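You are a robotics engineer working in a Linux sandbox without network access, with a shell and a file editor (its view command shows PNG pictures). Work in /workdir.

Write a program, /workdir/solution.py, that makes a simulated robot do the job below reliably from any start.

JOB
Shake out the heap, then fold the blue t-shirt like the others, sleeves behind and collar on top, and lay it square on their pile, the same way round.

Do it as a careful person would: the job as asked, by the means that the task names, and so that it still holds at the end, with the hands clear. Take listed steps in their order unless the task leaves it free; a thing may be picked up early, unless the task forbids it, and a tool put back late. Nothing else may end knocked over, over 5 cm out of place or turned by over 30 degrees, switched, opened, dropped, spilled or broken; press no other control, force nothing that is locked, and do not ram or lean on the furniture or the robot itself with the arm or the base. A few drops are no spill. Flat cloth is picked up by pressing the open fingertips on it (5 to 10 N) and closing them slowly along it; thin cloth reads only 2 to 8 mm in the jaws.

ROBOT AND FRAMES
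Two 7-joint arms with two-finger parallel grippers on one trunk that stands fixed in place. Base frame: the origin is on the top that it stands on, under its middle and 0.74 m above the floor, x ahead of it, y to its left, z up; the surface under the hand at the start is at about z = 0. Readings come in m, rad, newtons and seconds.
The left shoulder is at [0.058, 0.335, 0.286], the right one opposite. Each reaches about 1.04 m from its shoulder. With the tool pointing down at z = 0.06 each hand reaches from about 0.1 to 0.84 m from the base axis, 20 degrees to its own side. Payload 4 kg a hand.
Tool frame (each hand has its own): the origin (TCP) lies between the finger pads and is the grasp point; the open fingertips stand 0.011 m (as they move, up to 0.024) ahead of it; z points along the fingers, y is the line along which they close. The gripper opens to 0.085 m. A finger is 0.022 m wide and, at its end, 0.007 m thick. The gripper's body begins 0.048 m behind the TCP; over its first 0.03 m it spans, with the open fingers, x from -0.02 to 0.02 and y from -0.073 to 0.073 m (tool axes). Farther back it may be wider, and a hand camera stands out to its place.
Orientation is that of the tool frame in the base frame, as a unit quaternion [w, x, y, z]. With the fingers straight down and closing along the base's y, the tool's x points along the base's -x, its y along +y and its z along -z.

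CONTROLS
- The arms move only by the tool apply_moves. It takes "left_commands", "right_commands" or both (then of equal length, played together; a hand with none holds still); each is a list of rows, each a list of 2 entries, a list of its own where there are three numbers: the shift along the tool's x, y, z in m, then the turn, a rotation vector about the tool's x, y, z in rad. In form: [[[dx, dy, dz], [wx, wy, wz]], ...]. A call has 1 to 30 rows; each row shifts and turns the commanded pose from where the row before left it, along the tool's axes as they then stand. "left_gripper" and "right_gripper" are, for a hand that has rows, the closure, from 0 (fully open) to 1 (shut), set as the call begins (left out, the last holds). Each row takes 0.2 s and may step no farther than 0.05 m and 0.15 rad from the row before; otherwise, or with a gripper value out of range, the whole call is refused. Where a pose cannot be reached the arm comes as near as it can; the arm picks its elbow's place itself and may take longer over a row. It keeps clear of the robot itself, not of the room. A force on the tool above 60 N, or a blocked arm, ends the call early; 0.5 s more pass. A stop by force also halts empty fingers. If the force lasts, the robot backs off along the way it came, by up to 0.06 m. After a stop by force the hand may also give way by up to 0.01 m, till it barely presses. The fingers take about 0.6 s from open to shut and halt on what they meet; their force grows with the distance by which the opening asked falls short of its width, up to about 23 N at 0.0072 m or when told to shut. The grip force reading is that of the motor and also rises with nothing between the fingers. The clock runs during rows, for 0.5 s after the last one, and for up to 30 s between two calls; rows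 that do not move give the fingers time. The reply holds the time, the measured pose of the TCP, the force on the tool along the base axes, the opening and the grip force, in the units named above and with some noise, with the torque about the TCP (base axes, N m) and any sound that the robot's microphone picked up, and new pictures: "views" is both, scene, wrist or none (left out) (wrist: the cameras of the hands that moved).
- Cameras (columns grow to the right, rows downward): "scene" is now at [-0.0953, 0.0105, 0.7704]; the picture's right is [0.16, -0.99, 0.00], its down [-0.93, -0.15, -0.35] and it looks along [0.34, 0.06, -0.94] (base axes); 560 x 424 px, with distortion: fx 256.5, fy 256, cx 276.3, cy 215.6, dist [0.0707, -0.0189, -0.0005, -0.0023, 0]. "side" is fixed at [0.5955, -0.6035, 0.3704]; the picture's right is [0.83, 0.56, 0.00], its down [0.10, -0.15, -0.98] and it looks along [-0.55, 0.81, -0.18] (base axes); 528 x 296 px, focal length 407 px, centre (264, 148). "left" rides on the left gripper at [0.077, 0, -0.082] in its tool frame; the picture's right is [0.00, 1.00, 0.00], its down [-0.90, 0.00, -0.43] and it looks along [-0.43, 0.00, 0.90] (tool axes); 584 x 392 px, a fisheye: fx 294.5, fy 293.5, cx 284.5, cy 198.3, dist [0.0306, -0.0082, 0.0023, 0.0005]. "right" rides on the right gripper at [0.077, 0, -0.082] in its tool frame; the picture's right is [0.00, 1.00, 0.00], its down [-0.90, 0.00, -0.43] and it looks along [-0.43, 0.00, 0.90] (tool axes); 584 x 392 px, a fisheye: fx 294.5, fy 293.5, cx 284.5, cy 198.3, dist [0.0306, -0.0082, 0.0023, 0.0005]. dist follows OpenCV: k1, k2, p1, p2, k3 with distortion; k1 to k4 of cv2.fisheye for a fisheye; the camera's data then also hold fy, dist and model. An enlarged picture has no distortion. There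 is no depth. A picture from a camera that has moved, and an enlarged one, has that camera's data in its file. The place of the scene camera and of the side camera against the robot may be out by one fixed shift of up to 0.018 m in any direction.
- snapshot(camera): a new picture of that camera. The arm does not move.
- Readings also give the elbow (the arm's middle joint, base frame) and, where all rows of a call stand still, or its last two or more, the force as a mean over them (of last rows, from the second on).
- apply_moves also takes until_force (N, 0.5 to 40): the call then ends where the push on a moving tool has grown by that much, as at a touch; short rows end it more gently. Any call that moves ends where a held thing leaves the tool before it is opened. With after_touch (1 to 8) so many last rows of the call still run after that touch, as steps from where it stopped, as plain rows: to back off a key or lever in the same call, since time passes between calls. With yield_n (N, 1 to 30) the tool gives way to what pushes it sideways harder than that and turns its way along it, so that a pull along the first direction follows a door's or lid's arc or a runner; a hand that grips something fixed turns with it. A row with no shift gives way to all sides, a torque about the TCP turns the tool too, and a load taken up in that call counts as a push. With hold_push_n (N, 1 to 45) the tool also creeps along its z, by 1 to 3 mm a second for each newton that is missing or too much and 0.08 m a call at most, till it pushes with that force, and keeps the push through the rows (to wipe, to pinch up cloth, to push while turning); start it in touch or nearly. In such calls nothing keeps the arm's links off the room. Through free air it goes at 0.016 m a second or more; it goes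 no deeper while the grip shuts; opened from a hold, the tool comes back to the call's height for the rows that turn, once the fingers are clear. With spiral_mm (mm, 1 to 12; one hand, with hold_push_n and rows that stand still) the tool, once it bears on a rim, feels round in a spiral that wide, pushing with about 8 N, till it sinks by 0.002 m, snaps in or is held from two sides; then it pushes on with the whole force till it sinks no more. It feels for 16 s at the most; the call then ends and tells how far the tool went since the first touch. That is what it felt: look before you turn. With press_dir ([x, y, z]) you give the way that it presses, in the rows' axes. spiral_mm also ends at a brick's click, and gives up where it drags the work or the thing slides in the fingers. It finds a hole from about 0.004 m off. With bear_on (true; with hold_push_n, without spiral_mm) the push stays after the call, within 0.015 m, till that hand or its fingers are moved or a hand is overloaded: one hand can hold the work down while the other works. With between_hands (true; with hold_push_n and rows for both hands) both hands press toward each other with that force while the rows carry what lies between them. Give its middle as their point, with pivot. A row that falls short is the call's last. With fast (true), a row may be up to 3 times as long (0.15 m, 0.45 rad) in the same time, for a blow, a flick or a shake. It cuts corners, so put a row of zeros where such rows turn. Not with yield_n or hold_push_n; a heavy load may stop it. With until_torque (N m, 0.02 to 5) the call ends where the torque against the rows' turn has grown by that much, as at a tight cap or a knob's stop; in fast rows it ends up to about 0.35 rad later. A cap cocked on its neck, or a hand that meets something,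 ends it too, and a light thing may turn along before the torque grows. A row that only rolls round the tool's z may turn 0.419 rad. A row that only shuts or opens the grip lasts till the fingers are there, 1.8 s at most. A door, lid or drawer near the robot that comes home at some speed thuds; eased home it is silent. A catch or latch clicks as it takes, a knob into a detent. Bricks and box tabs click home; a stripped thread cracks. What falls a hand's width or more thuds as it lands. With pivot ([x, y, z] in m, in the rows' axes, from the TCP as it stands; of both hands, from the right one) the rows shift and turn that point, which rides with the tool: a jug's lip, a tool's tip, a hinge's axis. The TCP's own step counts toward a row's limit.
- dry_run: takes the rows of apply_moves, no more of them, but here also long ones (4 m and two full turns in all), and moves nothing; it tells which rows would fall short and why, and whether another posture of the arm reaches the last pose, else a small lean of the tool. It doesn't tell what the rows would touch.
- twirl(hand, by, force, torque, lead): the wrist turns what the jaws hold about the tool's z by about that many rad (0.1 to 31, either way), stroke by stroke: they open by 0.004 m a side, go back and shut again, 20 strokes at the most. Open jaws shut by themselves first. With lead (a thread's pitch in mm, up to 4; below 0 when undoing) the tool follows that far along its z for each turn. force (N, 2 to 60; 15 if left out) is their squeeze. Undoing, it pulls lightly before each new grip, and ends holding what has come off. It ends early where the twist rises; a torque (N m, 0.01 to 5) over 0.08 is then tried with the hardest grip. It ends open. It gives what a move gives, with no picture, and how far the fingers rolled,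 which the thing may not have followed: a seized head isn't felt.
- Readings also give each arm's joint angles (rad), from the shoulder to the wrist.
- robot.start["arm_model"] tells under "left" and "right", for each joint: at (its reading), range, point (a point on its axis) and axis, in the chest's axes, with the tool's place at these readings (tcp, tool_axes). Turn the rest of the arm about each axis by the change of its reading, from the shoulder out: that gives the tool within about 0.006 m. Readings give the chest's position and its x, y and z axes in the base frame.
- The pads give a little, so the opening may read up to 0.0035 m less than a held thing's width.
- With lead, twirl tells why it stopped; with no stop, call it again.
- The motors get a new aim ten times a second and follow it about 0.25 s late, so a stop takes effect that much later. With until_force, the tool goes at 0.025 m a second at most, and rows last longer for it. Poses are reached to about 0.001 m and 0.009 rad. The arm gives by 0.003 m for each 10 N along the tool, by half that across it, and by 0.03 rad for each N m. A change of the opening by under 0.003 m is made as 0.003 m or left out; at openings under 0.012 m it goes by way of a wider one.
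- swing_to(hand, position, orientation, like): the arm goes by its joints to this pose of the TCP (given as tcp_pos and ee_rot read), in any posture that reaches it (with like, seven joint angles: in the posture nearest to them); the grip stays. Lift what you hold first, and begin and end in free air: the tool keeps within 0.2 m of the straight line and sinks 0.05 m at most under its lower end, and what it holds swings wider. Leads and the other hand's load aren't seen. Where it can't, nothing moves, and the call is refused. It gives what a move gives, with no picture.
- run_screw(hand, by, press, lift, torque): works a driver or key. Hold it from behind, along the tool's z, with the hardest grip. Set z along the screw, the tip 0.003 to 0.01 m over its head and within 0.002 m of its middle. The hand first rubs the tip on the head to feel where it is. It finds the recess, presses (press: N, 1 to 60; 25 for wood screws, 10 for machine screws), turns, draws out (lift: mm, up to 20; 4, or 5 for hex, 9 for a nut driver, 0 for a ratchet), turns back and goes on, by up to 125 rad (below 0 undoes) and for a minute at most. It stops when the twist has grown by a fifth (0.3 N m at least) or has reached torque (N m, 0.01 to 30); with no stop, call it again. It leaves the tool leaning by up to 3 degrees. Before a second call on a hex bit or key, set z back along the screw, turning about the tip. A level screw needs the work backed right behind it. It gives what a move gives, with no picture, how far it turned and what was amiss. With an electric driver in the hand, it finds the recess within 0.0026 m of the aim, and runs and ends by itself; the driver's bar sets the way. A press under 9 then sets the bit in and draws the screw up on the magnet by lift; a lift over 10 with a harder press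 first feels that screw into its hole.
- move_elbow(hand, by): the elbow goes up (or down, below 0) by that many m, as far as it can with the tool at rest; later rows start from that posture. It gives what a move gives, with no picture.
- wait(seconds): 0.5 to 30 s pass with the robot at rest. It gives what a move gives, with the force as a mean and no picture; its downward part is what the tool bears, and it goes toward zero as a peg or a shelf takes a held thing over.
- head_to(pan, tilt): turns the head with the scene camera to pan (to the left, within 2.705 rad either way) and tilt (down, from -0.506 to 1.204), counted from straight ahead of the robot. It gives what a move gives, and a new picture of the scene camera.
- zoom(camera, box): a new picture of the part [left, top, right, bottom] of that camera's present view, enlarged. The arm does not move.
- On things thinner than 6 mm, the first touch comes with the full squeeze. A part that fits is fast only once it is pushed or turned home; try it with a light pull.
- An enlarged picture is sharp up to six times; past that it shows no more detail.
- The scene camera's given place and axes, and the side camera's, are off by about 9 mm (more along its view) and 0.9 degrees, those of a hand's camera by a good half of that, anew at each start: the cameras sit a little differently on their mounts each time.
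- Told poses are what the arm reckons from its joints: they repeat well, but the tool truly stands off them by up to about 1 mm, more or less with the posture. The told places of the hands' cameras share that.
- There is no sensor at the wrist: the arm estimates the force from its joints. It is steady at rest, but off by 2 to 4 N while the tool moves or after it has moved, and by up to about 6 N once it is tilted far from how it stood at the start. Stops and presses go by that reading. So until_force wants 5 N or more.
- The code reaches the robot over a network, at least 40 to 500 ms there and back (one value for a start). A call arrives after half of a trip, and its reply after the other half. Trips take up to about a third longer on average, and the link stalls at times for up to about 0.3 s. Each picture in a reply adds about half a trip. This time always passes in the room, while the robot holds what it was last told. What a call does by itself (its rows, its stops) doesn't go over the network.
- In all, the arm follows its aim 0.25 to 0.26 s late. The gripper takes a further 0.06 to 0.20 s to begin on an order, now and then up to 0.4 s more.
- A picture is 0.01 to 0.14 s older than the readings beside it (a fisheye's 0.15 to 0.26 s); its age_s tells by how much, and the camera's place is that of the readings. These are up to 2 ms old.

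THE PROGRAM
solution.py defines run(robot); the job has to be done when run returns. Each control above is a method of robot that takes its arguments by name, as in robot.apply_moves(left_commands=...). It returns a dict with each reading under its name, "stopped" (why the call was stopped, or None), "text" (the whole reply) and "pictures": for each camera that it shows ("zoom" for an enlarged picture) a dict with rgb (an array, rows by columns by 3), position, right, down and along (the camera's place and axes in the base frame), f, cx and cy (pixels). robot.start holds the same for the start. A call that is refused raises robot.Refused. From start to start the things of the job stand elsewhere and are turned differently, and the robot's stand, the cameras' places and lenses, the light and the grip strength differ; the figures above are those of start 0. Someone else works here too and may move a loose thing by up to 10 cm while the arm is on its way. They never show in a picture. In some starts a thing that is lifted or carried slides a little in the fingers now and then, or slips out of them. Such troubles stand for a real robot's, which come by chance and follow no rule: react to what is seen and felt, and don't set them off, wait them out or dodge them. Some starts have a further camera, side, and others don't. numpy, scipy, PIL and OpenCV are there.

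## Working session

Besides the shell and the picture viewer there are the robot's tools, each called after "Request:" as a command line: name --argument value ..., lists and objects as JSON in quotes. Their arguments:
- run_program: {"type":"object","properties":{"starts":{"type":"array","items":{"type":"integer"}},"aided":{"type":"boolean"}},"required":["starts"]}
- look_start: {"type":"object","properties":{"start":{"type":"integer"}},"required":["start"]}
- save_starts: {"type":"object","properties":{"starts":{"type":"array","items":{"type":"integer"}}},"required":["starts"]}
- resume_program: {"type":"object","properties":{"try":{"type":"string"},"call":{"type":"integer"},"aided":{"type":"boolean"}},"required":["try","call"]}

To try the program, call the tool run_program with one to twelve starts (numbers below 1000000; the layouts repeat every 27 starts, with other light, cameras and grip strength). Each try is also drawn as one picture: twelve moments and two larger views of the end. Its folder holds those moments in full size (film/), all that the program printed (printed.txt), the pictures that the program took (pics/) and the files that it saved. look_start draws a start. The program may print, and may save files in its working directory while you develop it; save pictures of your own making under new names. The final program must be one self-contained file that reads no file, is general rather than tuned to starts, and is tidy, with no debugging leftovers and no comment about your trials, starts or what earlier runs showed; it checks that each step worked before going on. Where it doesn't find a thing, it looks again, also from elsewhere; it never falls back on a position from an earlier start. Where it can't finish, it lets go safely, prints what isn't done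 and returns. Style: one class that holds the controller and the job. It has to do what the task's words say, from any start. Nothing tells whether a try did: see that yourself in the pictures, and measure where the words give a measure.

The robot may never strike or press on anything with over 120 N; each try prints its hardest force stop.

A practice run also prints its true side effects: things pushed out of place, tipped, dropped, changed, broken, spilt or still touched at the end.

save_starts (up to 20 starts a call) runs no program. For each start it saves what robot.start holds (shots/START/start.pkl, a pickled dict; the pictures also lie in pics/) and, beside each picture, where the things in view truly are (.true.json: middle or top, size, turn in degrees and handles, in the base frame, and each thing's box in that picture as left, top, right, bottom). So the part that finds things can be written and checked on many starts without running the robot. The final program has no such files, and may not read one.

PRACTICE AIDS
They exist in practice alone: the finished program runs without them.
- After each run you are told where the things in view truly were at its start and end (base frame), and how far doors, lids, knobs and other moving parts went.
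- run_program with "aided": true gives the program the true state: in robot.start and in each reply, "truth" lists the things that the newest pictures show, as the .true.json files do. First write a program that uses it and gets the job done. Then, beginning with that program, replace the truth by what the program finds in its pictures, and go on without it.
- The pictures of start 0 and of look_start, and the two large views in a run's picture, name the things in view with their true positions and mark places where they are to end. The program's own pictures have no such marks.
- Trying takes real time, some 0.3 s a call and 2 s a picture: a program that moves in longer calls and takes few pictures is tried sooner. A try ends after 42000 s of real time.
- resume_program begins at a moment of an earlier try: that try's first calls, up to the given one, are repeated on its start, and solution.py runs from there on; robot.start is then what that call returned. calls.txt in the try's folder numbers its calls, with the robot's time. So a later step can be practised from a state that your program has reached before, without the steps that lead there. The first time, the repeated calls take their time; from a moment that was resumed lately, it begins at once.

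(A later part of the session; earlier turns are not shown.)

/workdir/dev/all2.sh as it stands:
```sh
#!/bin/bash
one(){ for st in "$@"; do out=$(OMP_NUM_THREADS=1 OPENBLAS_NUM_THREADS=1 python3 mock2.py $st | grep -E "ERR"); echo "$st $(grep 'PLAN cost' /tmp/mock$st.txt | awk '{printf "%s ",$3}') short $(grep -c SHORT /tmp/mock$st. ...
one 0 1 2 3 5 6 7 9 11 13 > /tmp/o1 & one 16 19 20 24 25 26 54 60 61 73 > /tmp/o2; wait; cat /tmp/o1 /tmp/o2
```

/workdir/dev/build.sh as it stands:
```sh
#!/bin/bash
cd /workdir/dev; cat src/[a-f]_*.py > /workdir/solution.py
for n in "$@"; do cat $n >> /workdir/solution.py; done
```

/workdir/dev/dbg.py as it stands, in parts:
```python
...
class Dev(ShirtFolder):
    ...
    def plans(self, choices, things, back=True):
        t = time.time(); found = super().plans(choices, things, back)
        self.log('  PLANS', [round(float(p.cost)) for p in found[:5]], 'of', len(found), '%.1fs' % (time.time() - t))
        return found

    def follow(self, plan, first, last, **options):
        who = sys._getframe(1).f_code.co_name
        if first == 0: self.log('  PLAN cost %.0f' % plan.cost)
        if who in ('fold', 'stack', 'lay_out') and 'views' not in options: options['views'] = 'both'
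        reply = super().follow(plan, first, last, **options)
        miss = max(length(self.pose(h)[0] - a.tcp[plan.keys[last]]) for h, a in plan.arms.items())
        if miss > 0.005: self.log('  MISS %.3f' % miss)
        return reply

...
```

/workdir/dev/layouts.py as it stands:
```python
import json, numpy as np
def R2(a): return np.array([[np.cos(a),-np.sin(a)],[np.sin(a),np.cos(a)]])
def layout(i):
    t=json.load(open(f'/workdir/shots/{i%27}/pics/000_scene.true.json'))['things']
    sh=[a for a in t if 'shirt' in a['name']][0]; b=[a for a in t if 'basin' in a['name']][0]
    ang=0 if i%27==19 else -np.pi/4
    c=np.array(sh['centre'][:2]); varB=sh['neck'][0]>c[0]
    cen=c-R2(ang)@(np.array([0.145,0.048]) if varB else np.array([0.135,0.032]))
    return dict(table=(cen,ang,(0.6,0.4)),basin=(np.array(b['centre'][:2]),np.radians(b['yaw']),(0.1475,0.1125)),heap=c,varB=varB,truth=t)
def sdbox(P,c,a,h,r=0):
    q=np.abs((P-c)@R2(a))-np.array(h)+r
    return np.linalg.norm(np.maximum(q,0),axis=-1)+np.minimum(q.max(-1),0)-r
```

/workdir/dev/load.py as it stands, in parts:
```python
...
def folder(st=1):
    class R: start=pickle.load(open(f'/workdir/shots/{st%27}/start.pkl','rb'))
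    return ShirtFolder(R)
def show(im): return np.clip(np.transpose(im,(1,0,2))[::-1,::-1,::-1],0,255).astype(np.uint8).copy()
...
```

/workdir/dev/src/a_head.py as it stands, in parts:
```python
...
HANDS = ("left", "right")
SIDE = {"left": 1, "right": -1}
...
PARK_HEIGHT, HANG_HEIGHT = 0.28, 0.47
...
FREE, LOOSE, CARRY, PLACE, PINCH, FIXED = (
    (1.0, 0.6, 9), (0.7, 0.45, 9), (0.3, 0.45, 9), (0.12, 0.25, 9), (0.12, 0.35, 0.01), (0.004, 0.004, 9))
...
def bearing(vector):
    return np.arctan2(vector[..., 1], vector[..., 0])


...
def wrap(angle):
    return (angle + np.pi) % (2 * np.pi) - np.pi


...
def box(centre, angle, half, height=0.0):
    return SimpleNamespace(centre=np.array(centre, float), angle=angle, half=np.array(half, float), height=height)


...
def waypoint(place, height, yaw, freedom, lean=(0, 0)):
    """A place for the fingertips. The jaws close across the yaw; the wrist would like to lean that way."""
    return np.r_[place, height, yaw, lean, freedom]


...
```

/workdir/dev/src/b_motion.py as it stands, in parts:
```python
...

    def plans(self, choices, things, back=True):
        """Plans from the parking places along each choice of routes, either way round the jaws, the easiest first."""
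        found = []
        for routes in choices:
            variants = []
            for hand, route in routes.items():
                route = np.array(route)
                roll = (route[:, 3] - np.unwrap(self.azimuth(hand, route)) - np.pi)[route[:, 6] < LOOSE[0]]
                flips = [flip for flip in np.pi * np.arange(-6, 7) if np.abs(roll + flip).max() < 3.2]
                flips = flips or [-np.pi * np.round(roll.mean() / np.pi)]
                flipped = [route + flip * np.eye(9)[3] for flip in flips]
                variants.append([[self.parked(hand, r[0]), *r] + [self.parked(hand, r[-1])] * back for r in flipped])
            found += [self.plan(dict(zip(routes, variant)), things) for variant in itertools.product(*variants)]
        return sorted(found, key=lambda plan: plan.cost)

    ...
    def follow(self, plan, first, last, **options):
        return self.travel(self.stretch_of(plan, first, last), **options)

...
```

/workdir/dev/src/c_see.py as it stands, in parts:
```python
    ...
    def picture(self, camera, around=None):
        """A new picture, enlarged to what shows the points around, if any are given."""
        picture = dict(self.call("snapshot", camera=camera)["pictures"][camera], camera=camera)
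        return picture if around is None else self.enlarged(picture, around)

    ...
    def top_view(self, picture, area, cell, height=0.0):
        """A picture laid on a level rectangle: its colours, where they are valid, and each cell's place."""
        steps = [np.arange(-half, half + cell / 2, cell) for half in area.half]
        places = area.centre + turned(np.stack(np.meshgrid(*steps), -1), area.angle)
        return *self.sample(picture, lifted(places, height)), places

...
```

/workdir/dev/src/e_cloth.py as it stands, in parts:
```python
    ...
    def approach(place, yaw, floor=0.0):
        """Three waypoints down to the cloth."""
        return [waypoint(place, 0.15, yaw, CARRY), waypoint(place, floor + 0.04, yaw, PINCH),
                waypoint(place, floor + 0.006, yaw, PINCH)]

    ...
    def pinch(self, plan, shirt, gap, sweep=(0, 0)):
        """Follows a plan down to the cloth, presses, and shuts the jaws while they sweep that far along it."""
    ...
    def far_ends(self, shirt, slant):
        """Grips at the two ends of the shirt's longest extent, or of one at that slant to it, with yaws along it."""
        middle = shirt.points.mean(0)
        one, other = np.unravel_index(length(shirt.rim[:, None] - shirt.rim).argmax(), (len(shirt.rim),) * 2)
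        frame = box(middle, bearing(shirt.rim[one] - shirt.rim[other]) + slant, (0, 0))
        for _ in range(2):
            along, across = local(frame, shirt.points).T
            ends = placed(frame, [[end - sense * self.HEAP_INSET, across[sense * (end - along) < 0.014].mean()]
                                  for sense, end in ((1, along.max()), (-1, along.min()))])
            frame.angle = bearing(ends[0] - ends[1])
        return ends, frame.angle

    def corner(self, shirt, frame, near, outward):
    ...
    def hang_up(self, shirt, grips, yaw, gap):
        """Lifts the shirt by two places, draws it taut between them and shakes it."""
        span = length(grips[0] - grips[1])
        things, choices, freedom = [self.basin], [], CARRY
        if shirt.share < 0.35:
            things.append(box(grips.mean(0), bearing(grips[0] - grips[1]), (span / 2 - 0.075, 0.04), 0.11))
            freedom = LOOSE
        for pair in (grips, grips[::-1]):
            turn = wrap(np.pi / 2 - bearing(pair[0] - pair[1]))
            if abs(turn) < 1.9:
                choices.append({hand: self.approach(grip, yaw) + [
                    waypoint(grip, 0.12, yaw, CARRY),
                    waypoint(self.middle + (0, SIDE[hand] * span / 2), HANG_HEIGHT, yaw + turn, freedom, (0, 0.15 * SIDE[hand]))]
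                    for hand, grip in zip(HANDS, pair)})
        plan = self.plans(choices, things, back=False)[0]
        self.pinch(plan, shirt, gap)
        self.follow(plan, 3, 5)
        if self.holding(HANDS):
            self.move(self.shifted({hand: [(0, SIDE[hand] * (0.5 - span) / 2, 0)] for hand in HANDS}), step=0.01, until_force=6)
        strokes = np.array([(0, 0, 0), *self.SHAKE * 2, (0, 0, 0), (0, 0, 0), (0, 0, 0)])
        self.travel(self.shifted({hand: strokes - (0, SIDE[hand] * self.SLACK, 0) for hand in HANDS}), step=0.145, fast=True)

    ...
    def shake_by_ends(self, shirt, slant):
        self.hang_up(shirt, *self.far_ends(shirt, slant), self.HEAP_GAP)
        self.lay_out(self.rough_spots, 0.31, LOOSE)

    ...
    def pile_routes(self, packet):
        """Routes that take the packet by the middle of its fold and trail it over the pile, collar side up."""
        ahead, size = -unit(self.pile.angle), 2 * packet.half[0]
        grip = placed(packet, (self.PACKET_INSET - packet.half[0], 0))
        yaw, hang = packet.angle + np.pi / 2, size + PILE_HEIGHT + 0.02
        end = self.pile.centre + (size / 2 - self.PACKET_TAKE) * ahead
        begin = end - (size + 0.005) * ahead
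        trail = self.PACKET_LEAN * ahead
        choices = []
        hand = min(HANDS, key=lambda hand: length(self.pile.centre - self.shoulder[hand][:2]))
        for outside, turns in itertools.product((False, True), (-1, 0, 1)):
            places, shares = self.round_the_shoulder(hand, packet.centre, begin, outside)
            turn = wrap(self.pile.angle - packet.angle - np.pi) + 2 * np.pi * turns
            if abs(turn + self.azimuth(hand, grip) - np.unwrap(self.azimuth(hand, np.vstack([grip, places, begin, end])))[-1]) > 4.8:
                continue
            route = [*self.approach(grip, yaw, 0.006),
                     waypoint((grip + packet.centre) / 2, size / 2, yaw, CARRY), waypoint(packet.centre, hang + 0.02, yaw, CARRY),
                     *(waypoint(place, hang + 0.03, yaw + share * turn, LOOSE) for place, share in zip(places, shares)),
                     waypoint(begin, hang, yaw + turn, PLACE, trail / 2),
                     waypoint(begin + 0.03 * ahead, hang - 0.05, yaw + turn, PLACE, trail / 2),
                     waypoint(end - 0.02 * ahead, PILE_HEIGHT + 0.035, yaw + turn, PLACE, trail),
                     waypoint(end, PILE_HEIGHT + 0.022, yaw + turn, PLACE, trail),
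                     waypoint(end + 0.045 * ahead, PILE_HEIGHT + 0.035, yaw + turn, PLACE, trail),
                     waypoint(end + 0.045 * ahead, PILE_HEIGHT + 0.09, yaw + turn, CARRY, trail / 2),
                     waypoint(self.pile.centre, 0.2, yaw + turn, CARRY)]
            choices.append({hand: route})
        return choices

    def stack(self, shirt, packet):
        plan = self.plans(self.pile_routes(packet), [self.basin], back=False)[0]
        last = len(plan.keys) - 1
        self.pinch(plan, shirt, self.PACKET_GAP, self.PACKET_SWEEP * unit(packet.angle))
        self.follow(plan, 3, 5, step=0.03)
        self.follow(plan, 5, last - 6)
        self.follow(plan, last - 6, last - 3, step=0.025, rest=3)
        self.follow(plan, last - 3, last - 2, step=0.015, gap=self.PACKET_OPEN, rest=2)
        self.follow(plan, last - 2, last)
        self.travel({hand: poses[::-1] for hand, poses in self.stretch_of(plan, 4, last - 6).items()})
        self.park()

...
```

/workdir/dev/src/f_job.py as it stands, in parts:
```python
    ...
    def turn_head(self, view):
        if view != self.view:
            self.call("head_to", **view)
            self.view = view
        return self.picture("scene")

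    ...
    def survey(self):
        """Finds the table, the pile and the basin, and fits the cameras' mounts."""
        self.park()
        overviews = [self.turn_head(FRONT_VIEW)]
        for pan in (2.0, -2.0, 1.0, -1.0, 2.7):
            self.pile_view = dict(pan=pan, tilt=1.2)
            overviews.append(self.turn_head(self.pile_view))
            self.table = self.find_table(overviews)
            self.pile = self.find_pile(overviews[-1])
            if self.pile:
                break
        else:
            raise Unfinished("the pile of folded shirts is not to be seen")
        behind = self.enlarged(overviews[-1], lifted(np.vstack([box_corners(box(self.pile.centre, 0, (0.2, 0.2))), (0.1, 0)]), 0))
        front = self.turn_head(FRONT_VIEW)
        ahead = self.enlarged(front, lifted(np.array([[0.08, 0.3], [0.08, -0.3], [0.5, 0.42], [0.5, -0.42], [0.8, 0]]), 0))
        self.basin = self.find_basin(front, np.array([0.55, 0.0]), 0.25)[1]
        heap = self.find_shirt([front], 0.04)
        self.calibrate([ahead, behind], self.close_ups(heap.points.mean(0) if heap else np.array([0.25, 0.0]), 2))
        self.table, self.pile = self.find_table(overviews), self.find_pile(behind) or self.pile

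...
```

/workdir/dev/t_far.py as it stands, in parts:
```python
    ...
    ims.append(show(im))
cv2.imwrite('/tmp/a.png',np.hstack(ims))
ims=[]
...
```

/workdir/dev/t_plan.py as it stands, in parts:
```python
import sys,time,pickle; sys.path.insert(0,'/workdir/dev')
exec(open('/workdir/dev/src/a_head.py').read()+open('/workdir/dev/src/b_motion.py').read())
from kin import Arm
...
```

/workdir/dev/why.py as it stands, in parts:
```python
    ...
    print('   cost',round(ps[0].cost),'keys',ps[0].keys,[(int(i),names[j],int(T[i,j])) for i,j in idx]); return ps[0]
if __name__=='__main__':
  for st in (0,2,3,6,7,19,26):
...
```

```bash
cd /workdir/dev; python3 - <<'E'
p='src/b_motion.py'; s=open(p).read()
s=s.replace("def plans(self, choices, things, back=True):","def plans(self, choices, things, back=True, flip=np.pi):")
s=s.replace('''        """Plans from the parking places along each choice of routes, either way round the jaws, the easiest first."""''','''        """Plans from the parking places along each choice of routes, the yaws turned by any flips, the easiest first."""''')
s=s.replace("""                flips = [flip for flip in np.pi * np.arange(-6, 7) if np.abs(roll + flip).max() < 3.2]
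                flips = flips or [-np.pi * np.round(roll.mean() / np.pi)]
                flipped = [route + flip * np.eye(9)[3] for flip in flips]
""","""                turns = [turn for turn in flip * np.arange(-6, 7) if np.abs(roll + turn).max() < 3.5]
                flipped = [route + turn * np.eye(9)[3] for turn in turns or [-flip * np.round(roll.mean() / flip)]]
""")
open(p,'w').write(s)
p='src/e_cloth.py'; s=open(p).read()
a=s.index("        things, choices, freedom ="); b=s.index("        self.pinch(plan, shirt, gap)\n        self.follow(plan, 3, 5)")
s=s[:a]+'''        choices = []
        for pair in (grips, grips[::-1]):
            line = bearing(pair[0] - pair[1])
            turn = wrap(np.pi / 2 - line)
            if abs(turn) < 1.9:
                yaws = {hand: line + np.pi * (hand == "left") if yaw is None else yaw for hand in HANDS}
                choices.append({hand: self.approach(grip, yaws[hand]) + [waypoint(grip, 0.12, yaws[hand], CARRY), waypoint(
                    self.middle + (0, SIDE[hand] * span / 2), HANG_HEIGHT, yaws[hand] + turn, LOOSE if yaw is None else CARRY,
                    (0, 0.15 * SIDE[hand]))] for hand, grip in zip(HANDS, pair)})
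        plan = self.plans(choices, [self.basin], back=False, flip=2 * np.pi if yaw is None else np.pi)[0]
'''+s[b:]
s=s.replace('''        """Lifts the shirt by two places, draws it taut between them and shakes it."""''','''        """Lifts the shirt by two places, draws it taut and shakes it. With no yaw given, the cameras face away."""''')
s=s.replace("        return ends, frame.angle\n","        return ends\n").replace("*self.far_ends(shirt, slant), self.HEAP_GAP","self.far_ends(shirt, slant), None, self.HEAP_GAP").replace(", or of one at that slant to it, with yaws along it.",", or of one at that slant to it.")
open(p,'w').write(s)
p='dbg.py'; s=open(p).read()
s=s.replace("def plans(self, choices, things, back=True):","def plans(self, *a, **k):").replace("super().plans(choices, things, back)","super().plans(*a, **k)")
open(p,'w').write(s)
E
./build.sh dbg.py x2.py; ./all2.sh; grep -A2 "follow<pinch" /tmp/mock6.txt | head -12 | cut -c1-200;  grep -A2 "follow<pinch" /tmp/mock0.txt | head -12 | cut -c1-200
```

```text
0 0 0 23 15 0 6 3 3 10 3 0  short 36 0.055) 0.52 -0.08 2.48  
1 0 0 2 17 0 11 4 5 6 8 0  short 0 0.075) 0.30 -0.21 7.46  
2 0 0 12 10 0 8 3 3 8 16 0  short 0 0.047) 0.52 0.14 3.79  
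3 0 0 8 12 0 11 9 18 5 1 0  short 0 0.031) 0.21 -0.28 6.93  
5 0 0 4 13 0 18 10 21 10 1 0  short 0 0.043) 0.19 -0.22 6.93  
6 0 0 65 13 1 20 17 4 16 1 0  short 0 0.024) 0.57 -0.25 2.74  
7 0 0 10 17 0 10 9 17 6 1 0  short 0 0.032) 0.21 -0.28 6.93  
9 0 0 4 11 0 14 8 14 10 7 0  short 0 0.043) 0.19 -0.22 6.93  
11 0 0 8 20 0 17 8 10 8 8 0  short 0 0.056) 0.23 -0.20 7.19  
13 0 0 10 11 0 10 9 22 6 1 0  short 0 0.032) 0.21 -0.28 6.93  
16 0 0 5 9 0 1 1 1 6 2 0  short 0 0.043) 0.52 0.02 3.79  
19 0 0 12 33 0 9 5 11 7 32 0  short 0 0.066) 0.25 -0.24 7.19  
20 0 0 24 17 0 6 3 3 10 7 0  short 40 0.055) 0.52 -0.08 2.48  
24 0 0 3 10 0 4 3 3 12 1 0  short 0 0.043) 0.52 0.02 3.79  
25 0 0 6 16 0 10 6 6 5 15 0  short 0 0.056) 0.26 -0.21 7.46  
26 0 0 13 12 0 5 9 3 10 2 0  short 0 0.032) 0.54 -0.03 3.79  
54 0 0 23 15 0 6 3 3 10 3 0  short 36 0.055) 0.52 -0.08 2.48  
60 0 0 65 13 1 20 17 4 16 1 0  short 0 0.024) 0.57 -0.25 2.74  
61 0 0 10 17 0 10 9 17 6 1 0  short 0 0.032) 0.21 -0.28 6.93  
73 0 0 12 33 0 9 5 11 7 32 0  short 0 0.066) 0.25 -0.24 7.19  
26 apply_moves[3] follow<follow<pinch clock 54.1 real 0/2 
     l tip [0.1568, -0.0795, 0.0399] yaw/lean [4.67, 0.01, 0.32] F 0 gap 0.04 0 [1.0, 0.5, -0.2, 2.2, 0.3, 0.1, -3.0]
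     r tip [0.1509, -0.2769, 0.04] yaw/lean [1.44, 0.09, 0.55] F 0 gap 0.04 0 [1.2, 0.6, 0.1, 2.5, 0.2, 0.6, -3.0]
27 apply_moves[2] follow<follow<pinch clock 55.3 real 0/2 
     l tip [0.1567, -0.0796, 0.0061] yaw/lean [4.67, 0.01, 0.31] F 0 gap 0.04 0 [1.1, 0.6, -0.2, 2.3, 0.3, -0.0, -3.0]
     r tip [0.1509, -0.2769, 0.006] yaw/lean [1.4, 0.11, 0.55] F 0 gap 0.04 0 [1.1, 0.7, 0.1, 2.5, 0.2, 0.5, -3.0]
--
41 apply_moves[3] follow<follow<pinch clock 90.5 real 0/4 
     l tip [0.1414, -0.1219, 0.04] yaw/lean [0.66, 0.01, 0.0] F 0 gap 0.03 0 [-1.3, -0.8, -2.3, 1.8, -0.8, 0.9, 1.8]
     r tip [0.3022, -0.3335, 0.0401] yaw/lean [3.8, 0.02, 0.01] F 0 gap 0.03 0 [-0.3, 0.4, -0.4, 2.4, 0.5, 0.4, 0.1]
42 apply_moves[2] follow<follow<pinch clock 91.7 real 0/4 
     l tip [0.1414, -0.122, 0.006] yaw/lean [0.66, 0.01, 0.0] F 0 gap 0.03 0 [-1.3, -0.9, -2.4, 1.8, -0.8, 0.8, 1.8]
26 apply_moves[3] follow<follow<pinch clock 53.1 real 0/3 
     l tip [0.1558, 0.2034, 0.04] yaw/lean [4.65, -0.02, -0.33] F 0 gap 0.04 0 [1.2, 0.5, -0.0, 2.5, 0.3, 0.5, -3.0]
     r tip [0.1522, 0.0061, 0.04] yaw/lean [1.62, 0.01, -0.18] F 0 gap 0.04 0 [1.0, 0.5, -0.2, 2.3, 0.3, 0.2, -3.0]
27 apply_moves[3] follow<follow<pinch clock 54.5 real 0/3 
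     l tip [0.1558, 0.2035, 0.006] yaw/lean [4.63, -0.02, -0.36] F 0 gap 0.04 0 [1.2, 0.6, 0.0, 2.5, 0.3, 0.4, -3.0]
     r tip [0.1523, 0.0061, 0.006] yaw/lean [1.73, 0.04, -0.24] F 0 gap 0.04 0 [1.0, 0.6, -0.2, 2.4, 0.4, -0.0, -2.9]
--
41 apply_moves[3] follow<follow<pinch clock 89.9 real 0/4 
     l tip [0.3981, 0.1974, 0.04] yaw/lean [2.23, -0.0, 0.0] F 0 gap 0.03 0 [-0.0, 0.6, -0.6, 2.1, 0.6, 0.6, -0.0]
     r tip [0.1865, 0.0394, 0.04] yaw/lean [5.37, 0.0, -0.0] F 0 gap 0.03 0 [-1.4, -0.7, -2.3, 2.0, -0.8, 0.8, 1.8]
42 apply_moves[2] follow<follow<pinch clock 91.1 real 0/4 
     l tip [0.3981, 0.1974, 0.006] yaw/lean [2.23, -0.0, 0.01] F 0 gap 0.03 0 [0.0, 0.7, -0.5, 2.1, 0.7, 0.5, -0.1]
```

```bash
cd /workdir/dev; python3 - <<'E'
p='src/e_cloth.py'; s=open(p).read()
s=s.replace("waypoint(place, floor + 0.006, yaw, PINCH)","waypoint(place, floor + 0.008, yaw, PINCH)")
s=s.replace("        self.follow(plan, last - 6, last - 3, step=0.025, rest=3)\n","        self.turn_head(self.pile_view)\n        self.follow(plan, last - 6, last - 3, step=0.025)\n")
open(p,'w').write(s)
p='dbg.py'; s=open(p).read()
s=s.replace("        reply = super().follow(plan, first, last, **options)\n","""        if who == 'fold':
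            self.picture('left'); self.picture('right'); super().follow(plan, first, first + 2, **options); first += 2
        if who == 'stack' and first == 3: self.picture('left')
        if who == 'stack' and options.get('step') == 0.025: super().follow(plan, first, first + 1, **options); first += 1
        reply = super().follow(plan, first, last, **options)
""")
open(p,'w').write(s)
E
sed -i 's/ORDER = .*/ORDER = [28, 31, 32, 43, 46, 51]/' x2.py; ./build.sh dbg.py x2.py; for s in 36 127 28 31 32 43 46 51; do python3 mock2.py $s; done
```

```text
['0.18/22', 'ends', '0.79/1', 'hem', '1.03/1', 'strip [0.435 0.18 ]', 'packet [0.225 0.174]', 'on pile [0.222 0.168] off [-0.001  0.003] turn 0.00']
real 21 clock 265.9
['0.19/22', 'ends', '0.80/1', 'hem', '1.03/2', 'strip [0.435 0.18 ]', 'packet [0.225 0.18 ]', 'on pile [0.222 0.168] off [0.002 0.   ] turn 0.00']
real 20 clock 275.7
['0.21/20', 'ends', '0.79/1', 'hem', '1.03/2', 'strip [0.435 0.18 ]', 'packet [0.225 0.18 ]', 'on pile [0.222 0.171] off [-0.012 -0.008] turn 0.00']
real 13 clock 264.5
['0.21/21', 'ends', '0.79/1', 'hem', '1.03/1', 'strip [0.435 0.18 ]', 'packet [0.225 0.18 ]', 'on pile [0.222 0.168] off [-0.014  0.   ] turn 0.00']
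real 12 clock 255.5
['0.21/21', 'ends', '0.79/1', 'hem', '1.02/2', 'strip [0.435 0.18 ]', 'packet [0.225 0.18 ]', 'on pile [0.222 0.171] off [ 0.    -0.011] turn 0.00']
real 13 clock 248.7
['0.21/20', 'ends', '0.79/1', 'hem', '1.03/1', 'strip [0.435 0.18 ]', 'packet [0.225 0.18 ]', 'on pile [0.222 0.168] off [-0.004 -0.008] turn 0.00']
real 12 clock 256.3
['0.22/23', 'ends', '0.79/1', 'hem', '1.03/1', 'strip [0.435 0.18 ]', 'packet [0.225 0.18 ]', 'on pile [0.222 0.168] off [ 0.002 -0.001] turn 0.00']
real 11 clock 261.9
['0.21/40', 'ends', '0.79/1', 'hem', '1.03/1', 'strip [0.435 0.18 ]', 'packet [0.222 0.18 ]', 'on pile [0.222 0.174] off [-0.002 -0.004] turn 0.00']
real 10 clock 254.1
```

Request:
run_program --starts '[28,31,32,43,46,51]' --aided true

```text
start 28: the program ran to its end; ended at 364 s after 143 calls; force stops 0; side effects: none; picture: runs/008_start28/film.png
truly, at the start (base frame, m): blue t-shirt middle [0.224, 0.033, 0.033], its own corners (two of the hem, then the upper outer ends) [[0.275, -0.02, 0.002], [0.226, 0.021, 0.002], [0.263, 0.131, 0.001], [0.209, -0.063, 0.001]], the middle of its top edge [0.173, 0.109, 0.002], 20% lying open; washing basin middle [0.584, -0.014, 0.043], turned -43.0 degrees
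truly, at the end (base frame, m): blue t-shirt middle [-0.12, 0.453, 0.06], its own corners (two of the hem, then the upper outer ends) [[-0.116, 0.526, 0.047], [-0.094, 0.486, 0.048], [-0.01, 0.506, 0.013], [-0.17, 0.453, 0.063]], the middle of its top edge [-0.055, 0.529, 0.043], 25% lying open; folded yellow t-shirt middle [-0.128, 0.458, 0.031], turned -46.0 degrees; folded white t-shirt middle [-0.127, 0.459, 0.01], turned -47.0 degrees
['0.19/22', 'ends', '0.62/4', 'hem', '1.01/4', 'strip [0.435 0.177]', 'packet [0.207 0.189]', 'on pile [0.228 0.174] off [ 0.019 -0.007] turn -0.09']
real 3878 clock 364.4

start 31: the program ran to its end; ended at 432 s after 142 calls; force stops 0; side effects: none; picture: runs/008_start31/film.png
truly, at the start (base frame, m): blue t-shirt middle [0.242, 0.037, 0.033], its own corners (two of the hem, then the upper outer ends) [[0.192, 0.091, 0.002], [0.241, 0.049, 0.002], [0.203, -0.06, 0.001], [0.258, 0.133, 0.001]], the middle of its top edge [0.294, -0.038, 0.002], 20% lying open; washing basin middle [0.563, -0.027, 0.043], turned -42.0 degrees
truly, at the end (base frame, m): blue t-shirt middle [-0.103, 0.442, 0.063], its own corners (two of the hem, then the upper outer ends) [[-0.053, 0.525, 0.059], [-0.042, 0.398, 0.065], [-0.054, 0.486, 0.063], [-0.13, 0.425, 0.066]], the middle of its top edge [0.009, 0.479, 0.051], 25% lying open; folded yellow t-shirt middle [-0.102, 0.449, 0.031], turned -74.0 degrees; folded white t-shirt middle [-0.105, 0.452, 0.01], turned -75.0 degrees
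['0.19/29', 'ends', '0.67/4', 'hem', '0.95/1', 'strip [0.423 0.189]', 'packet [0.222 0.204]', 'on pile [0.219 0.183] off [0.013 0.002] turn 0.16']
real 4497 clock 432.2

start 32: the program ran to its end; ended at 408 s after 159 calls; force stops 0; side effects: none; picture: runs/008_start32/film.png
truly, at the start (base frame, m): blue t-shirt middle [0.224, -0.108, 0.033], its own corners (two of the hem, then the upper outer ends) [[0.275, -0.161, 0.002], [0.226, -0.12, 0.002], [0.263, -0.01, 0.001], [0.209, -0.204, 0.001]], the middle of its top edge [0.173, -0.033, 0.002], 20% lying open; washing basin middle [0.6, -0.167, 0.043], turned -49.0 degrees
truly, at the end (base frame, m): blue t-shirt middle [-0.173, 0.236, 0.066], its own corners (two of the hem, then the upper outer ends) [[-0.131, 0.335, 0.043], [-0.14, 0.242, 0.043], [-0.052, 0.217, 0.048], [-0.193, 0.227, 0.047]], the middle of its top edge [-0.109, 0.284, 0.07], 22% lying open
['0.19/24', 'ends', '0.63/4', 'hem', '1.02/3', 'a:the cloth was not caught', 'a:the cloth was not caught', 'strip [0.432 0.252]', 'packet [0.201 0.267]', 'on pile [0.186 0.177] off [0.002 0.006] turn 0.09']
real 3917 clock 407.9

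start 43: the program ran to its end; ended at 363 s after 143 calls; force stops 0; side effects: none; picture: runs/008_start43/film.png
truly, at the start (base frame, m): blue t-shirt middle [0.189, -0.073, 0.033], its own corners (two of the hem, then the upper outer ends) [[0.24, -0.126, 0.002], [0.191, -0.085, 0.002], [0.228, 0.025, 0.001], [0.174, -0.169, 0.001]], the middle of its top edge [0.138, 0.002, 0.002], 20% lying open; washing basin middle [0.55, -0.146, 0.043], turned -34.0 degrees
truly, at the end (base frame, m): blue t-shirt middle [-0.164, 0.301, 0.063], its own corners (two of the hem, then the upper outer ends) [[-0.169, 0.377, 0.053], [-0.095, 0.282, 0.043], [-0.109, 0.334, 0.043], [-0.212, 0.283, 0.059]], the middle of its top edge [-0.12, 0.371, 0.047], 25% lying open
['0.18/22', 'ends', '0.52/4', 'hem', '0.99/3', 'strip [0.432 0.186]', 'packet [0.201 0.189]', 'on pile [0.234 0.159] off [ 0.028 -0.002] turn -0.24']
real 3854 clock 362.5

start 46: the program ran to its end; ended at 417 s after 123 calls; force stops 0; side effects: none; picture: runs/008_start46/film.png
truly, at the start (base frame, m): blue t-shirt middle [0.245, 0.048, 0.033], its own corners (two of the hem, then the upper outer ends) [[0.171, 0.05, 0.002], [0.235, 0.055, 0.002], [0.286, -0.049, 0.001], [0.188, 0.126, 0.001]], the middle of its top edge [0.334, 0.031, 0.002], 20% lying open; washing basin middle [0.526, 0.241, 0.043], turned 10.0 degrees
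truly, at the end (base frame, m): blue t-shirt middle [0.29, 0.015, 0.015], its own corners (two of the hem, then the upper outer ends) [[0.362, -0.053, 0.002], [0.315, -0.214, 0.002], [0.426, 0.035, 0.005], [0.237, 0.183, 0.023]], the middle of its top edge [0.232, 0.186, 0.005], 35% lying open
['0.12/40', 'ends', '0.30/13', 'ends', '0.45/8', 'hem', '0.45/10', 'ends', '0.33/11']
real 4691 clock 416.6

start 51: the program ran to its end; ended at 402 s after 142 calls; force stops 0; side effects: none; picture: runs/008_start51/film.png
truly, at the start (base frame, m): blue t-shirt middle [0.295, -0.179, 0.033], its own corners (two of the hem, then the upper outer ends) [[0.346, -0.232, 0.002], [0.297, -0.191, 0.002], [0.334, -0.081, 0.001], [0.28, -0.275, 0.001]], the middle of its top edge [0.244, -0.104, 0.002], 20% lying open; washing basin middle [0.636, -0.237, 0.043], turned -55.0 degrees
truly, at the end (base frame, m): blue t-shirt middle [-0.072, 0.167, 0.059], its own corners (two of the hem, then the upper outer ends) [[-0.056, 0.259, 0.057], [0.026, 0.144, 0.036], [0.056, 0.137, 0.006], [-0.067, 0.154, 0.046]], the middle of its top edge [-0.004, 0.204, 0.047], 26% lying open
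['0.19/40', 'ends', '0.64/4', 'hem', '1.00/4', 'strip [0.435 0.186]', 'packet [0.207 0.189]', 'on pile [0.204 0.192] off [ 0.023 -0.011] turn -0.02']
real 4191 clock 401.6
```

```bash
cd /workdir/dev; cat > looks.py <<'E'
from load import *
def sheet(run,sts,out='/tmp/a.png',sel=None,cell=0.002,half=0.27):
    rows=[]
    for st in sts:
        f=folder(st); ims=[]
        N=sorted(glob.glob(f'/workdir/runs/{run}_start{st}/look*.pkl'))
        for n in (N if sel is None else N[sel]):
            d=pickle.load(open(n,'rb')); f.mount=d['mount']; c=(d['rim'].min(0)+d['rim'].max(0))/2
            col,s,pl=f.top_view(d['picture'],box(c,0,(half,half)),cell,0.05 if c[0]<0.05 else 0.004); im=show(col*s[...,None]+128*~s[...,None])
            cv2.putText(im,f'{st}/{n[-6:-4]}',(3,14),0,0.5,(0,0,255),1); ims.append(im)
        rows.append(np.hstack(ims))
    w=max(r.shape[1] for r in rows); cv2.imwrite(out,np.vstack([np.pad(r,((0,0),(0,w-r.shape[1]),(0,0))) for r in rows]))
if __name__=='__main__':
    sheet(sys.argv[1],[int(a) for a in sys.argv[2].split(',')],sel=eval(sys.argv[3]) if len(sys.argv)>3 else None,cell=float(sys.argv[4]) if len(sys.argv)>4 else 0.002,half=float(sys.argv[5]) if len(sys.argv)>5 else 0.27)
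E
python3 looks.py 008 28,31,32,43,46,51 "slice(-7,None)"
```

```text
(no output)
```

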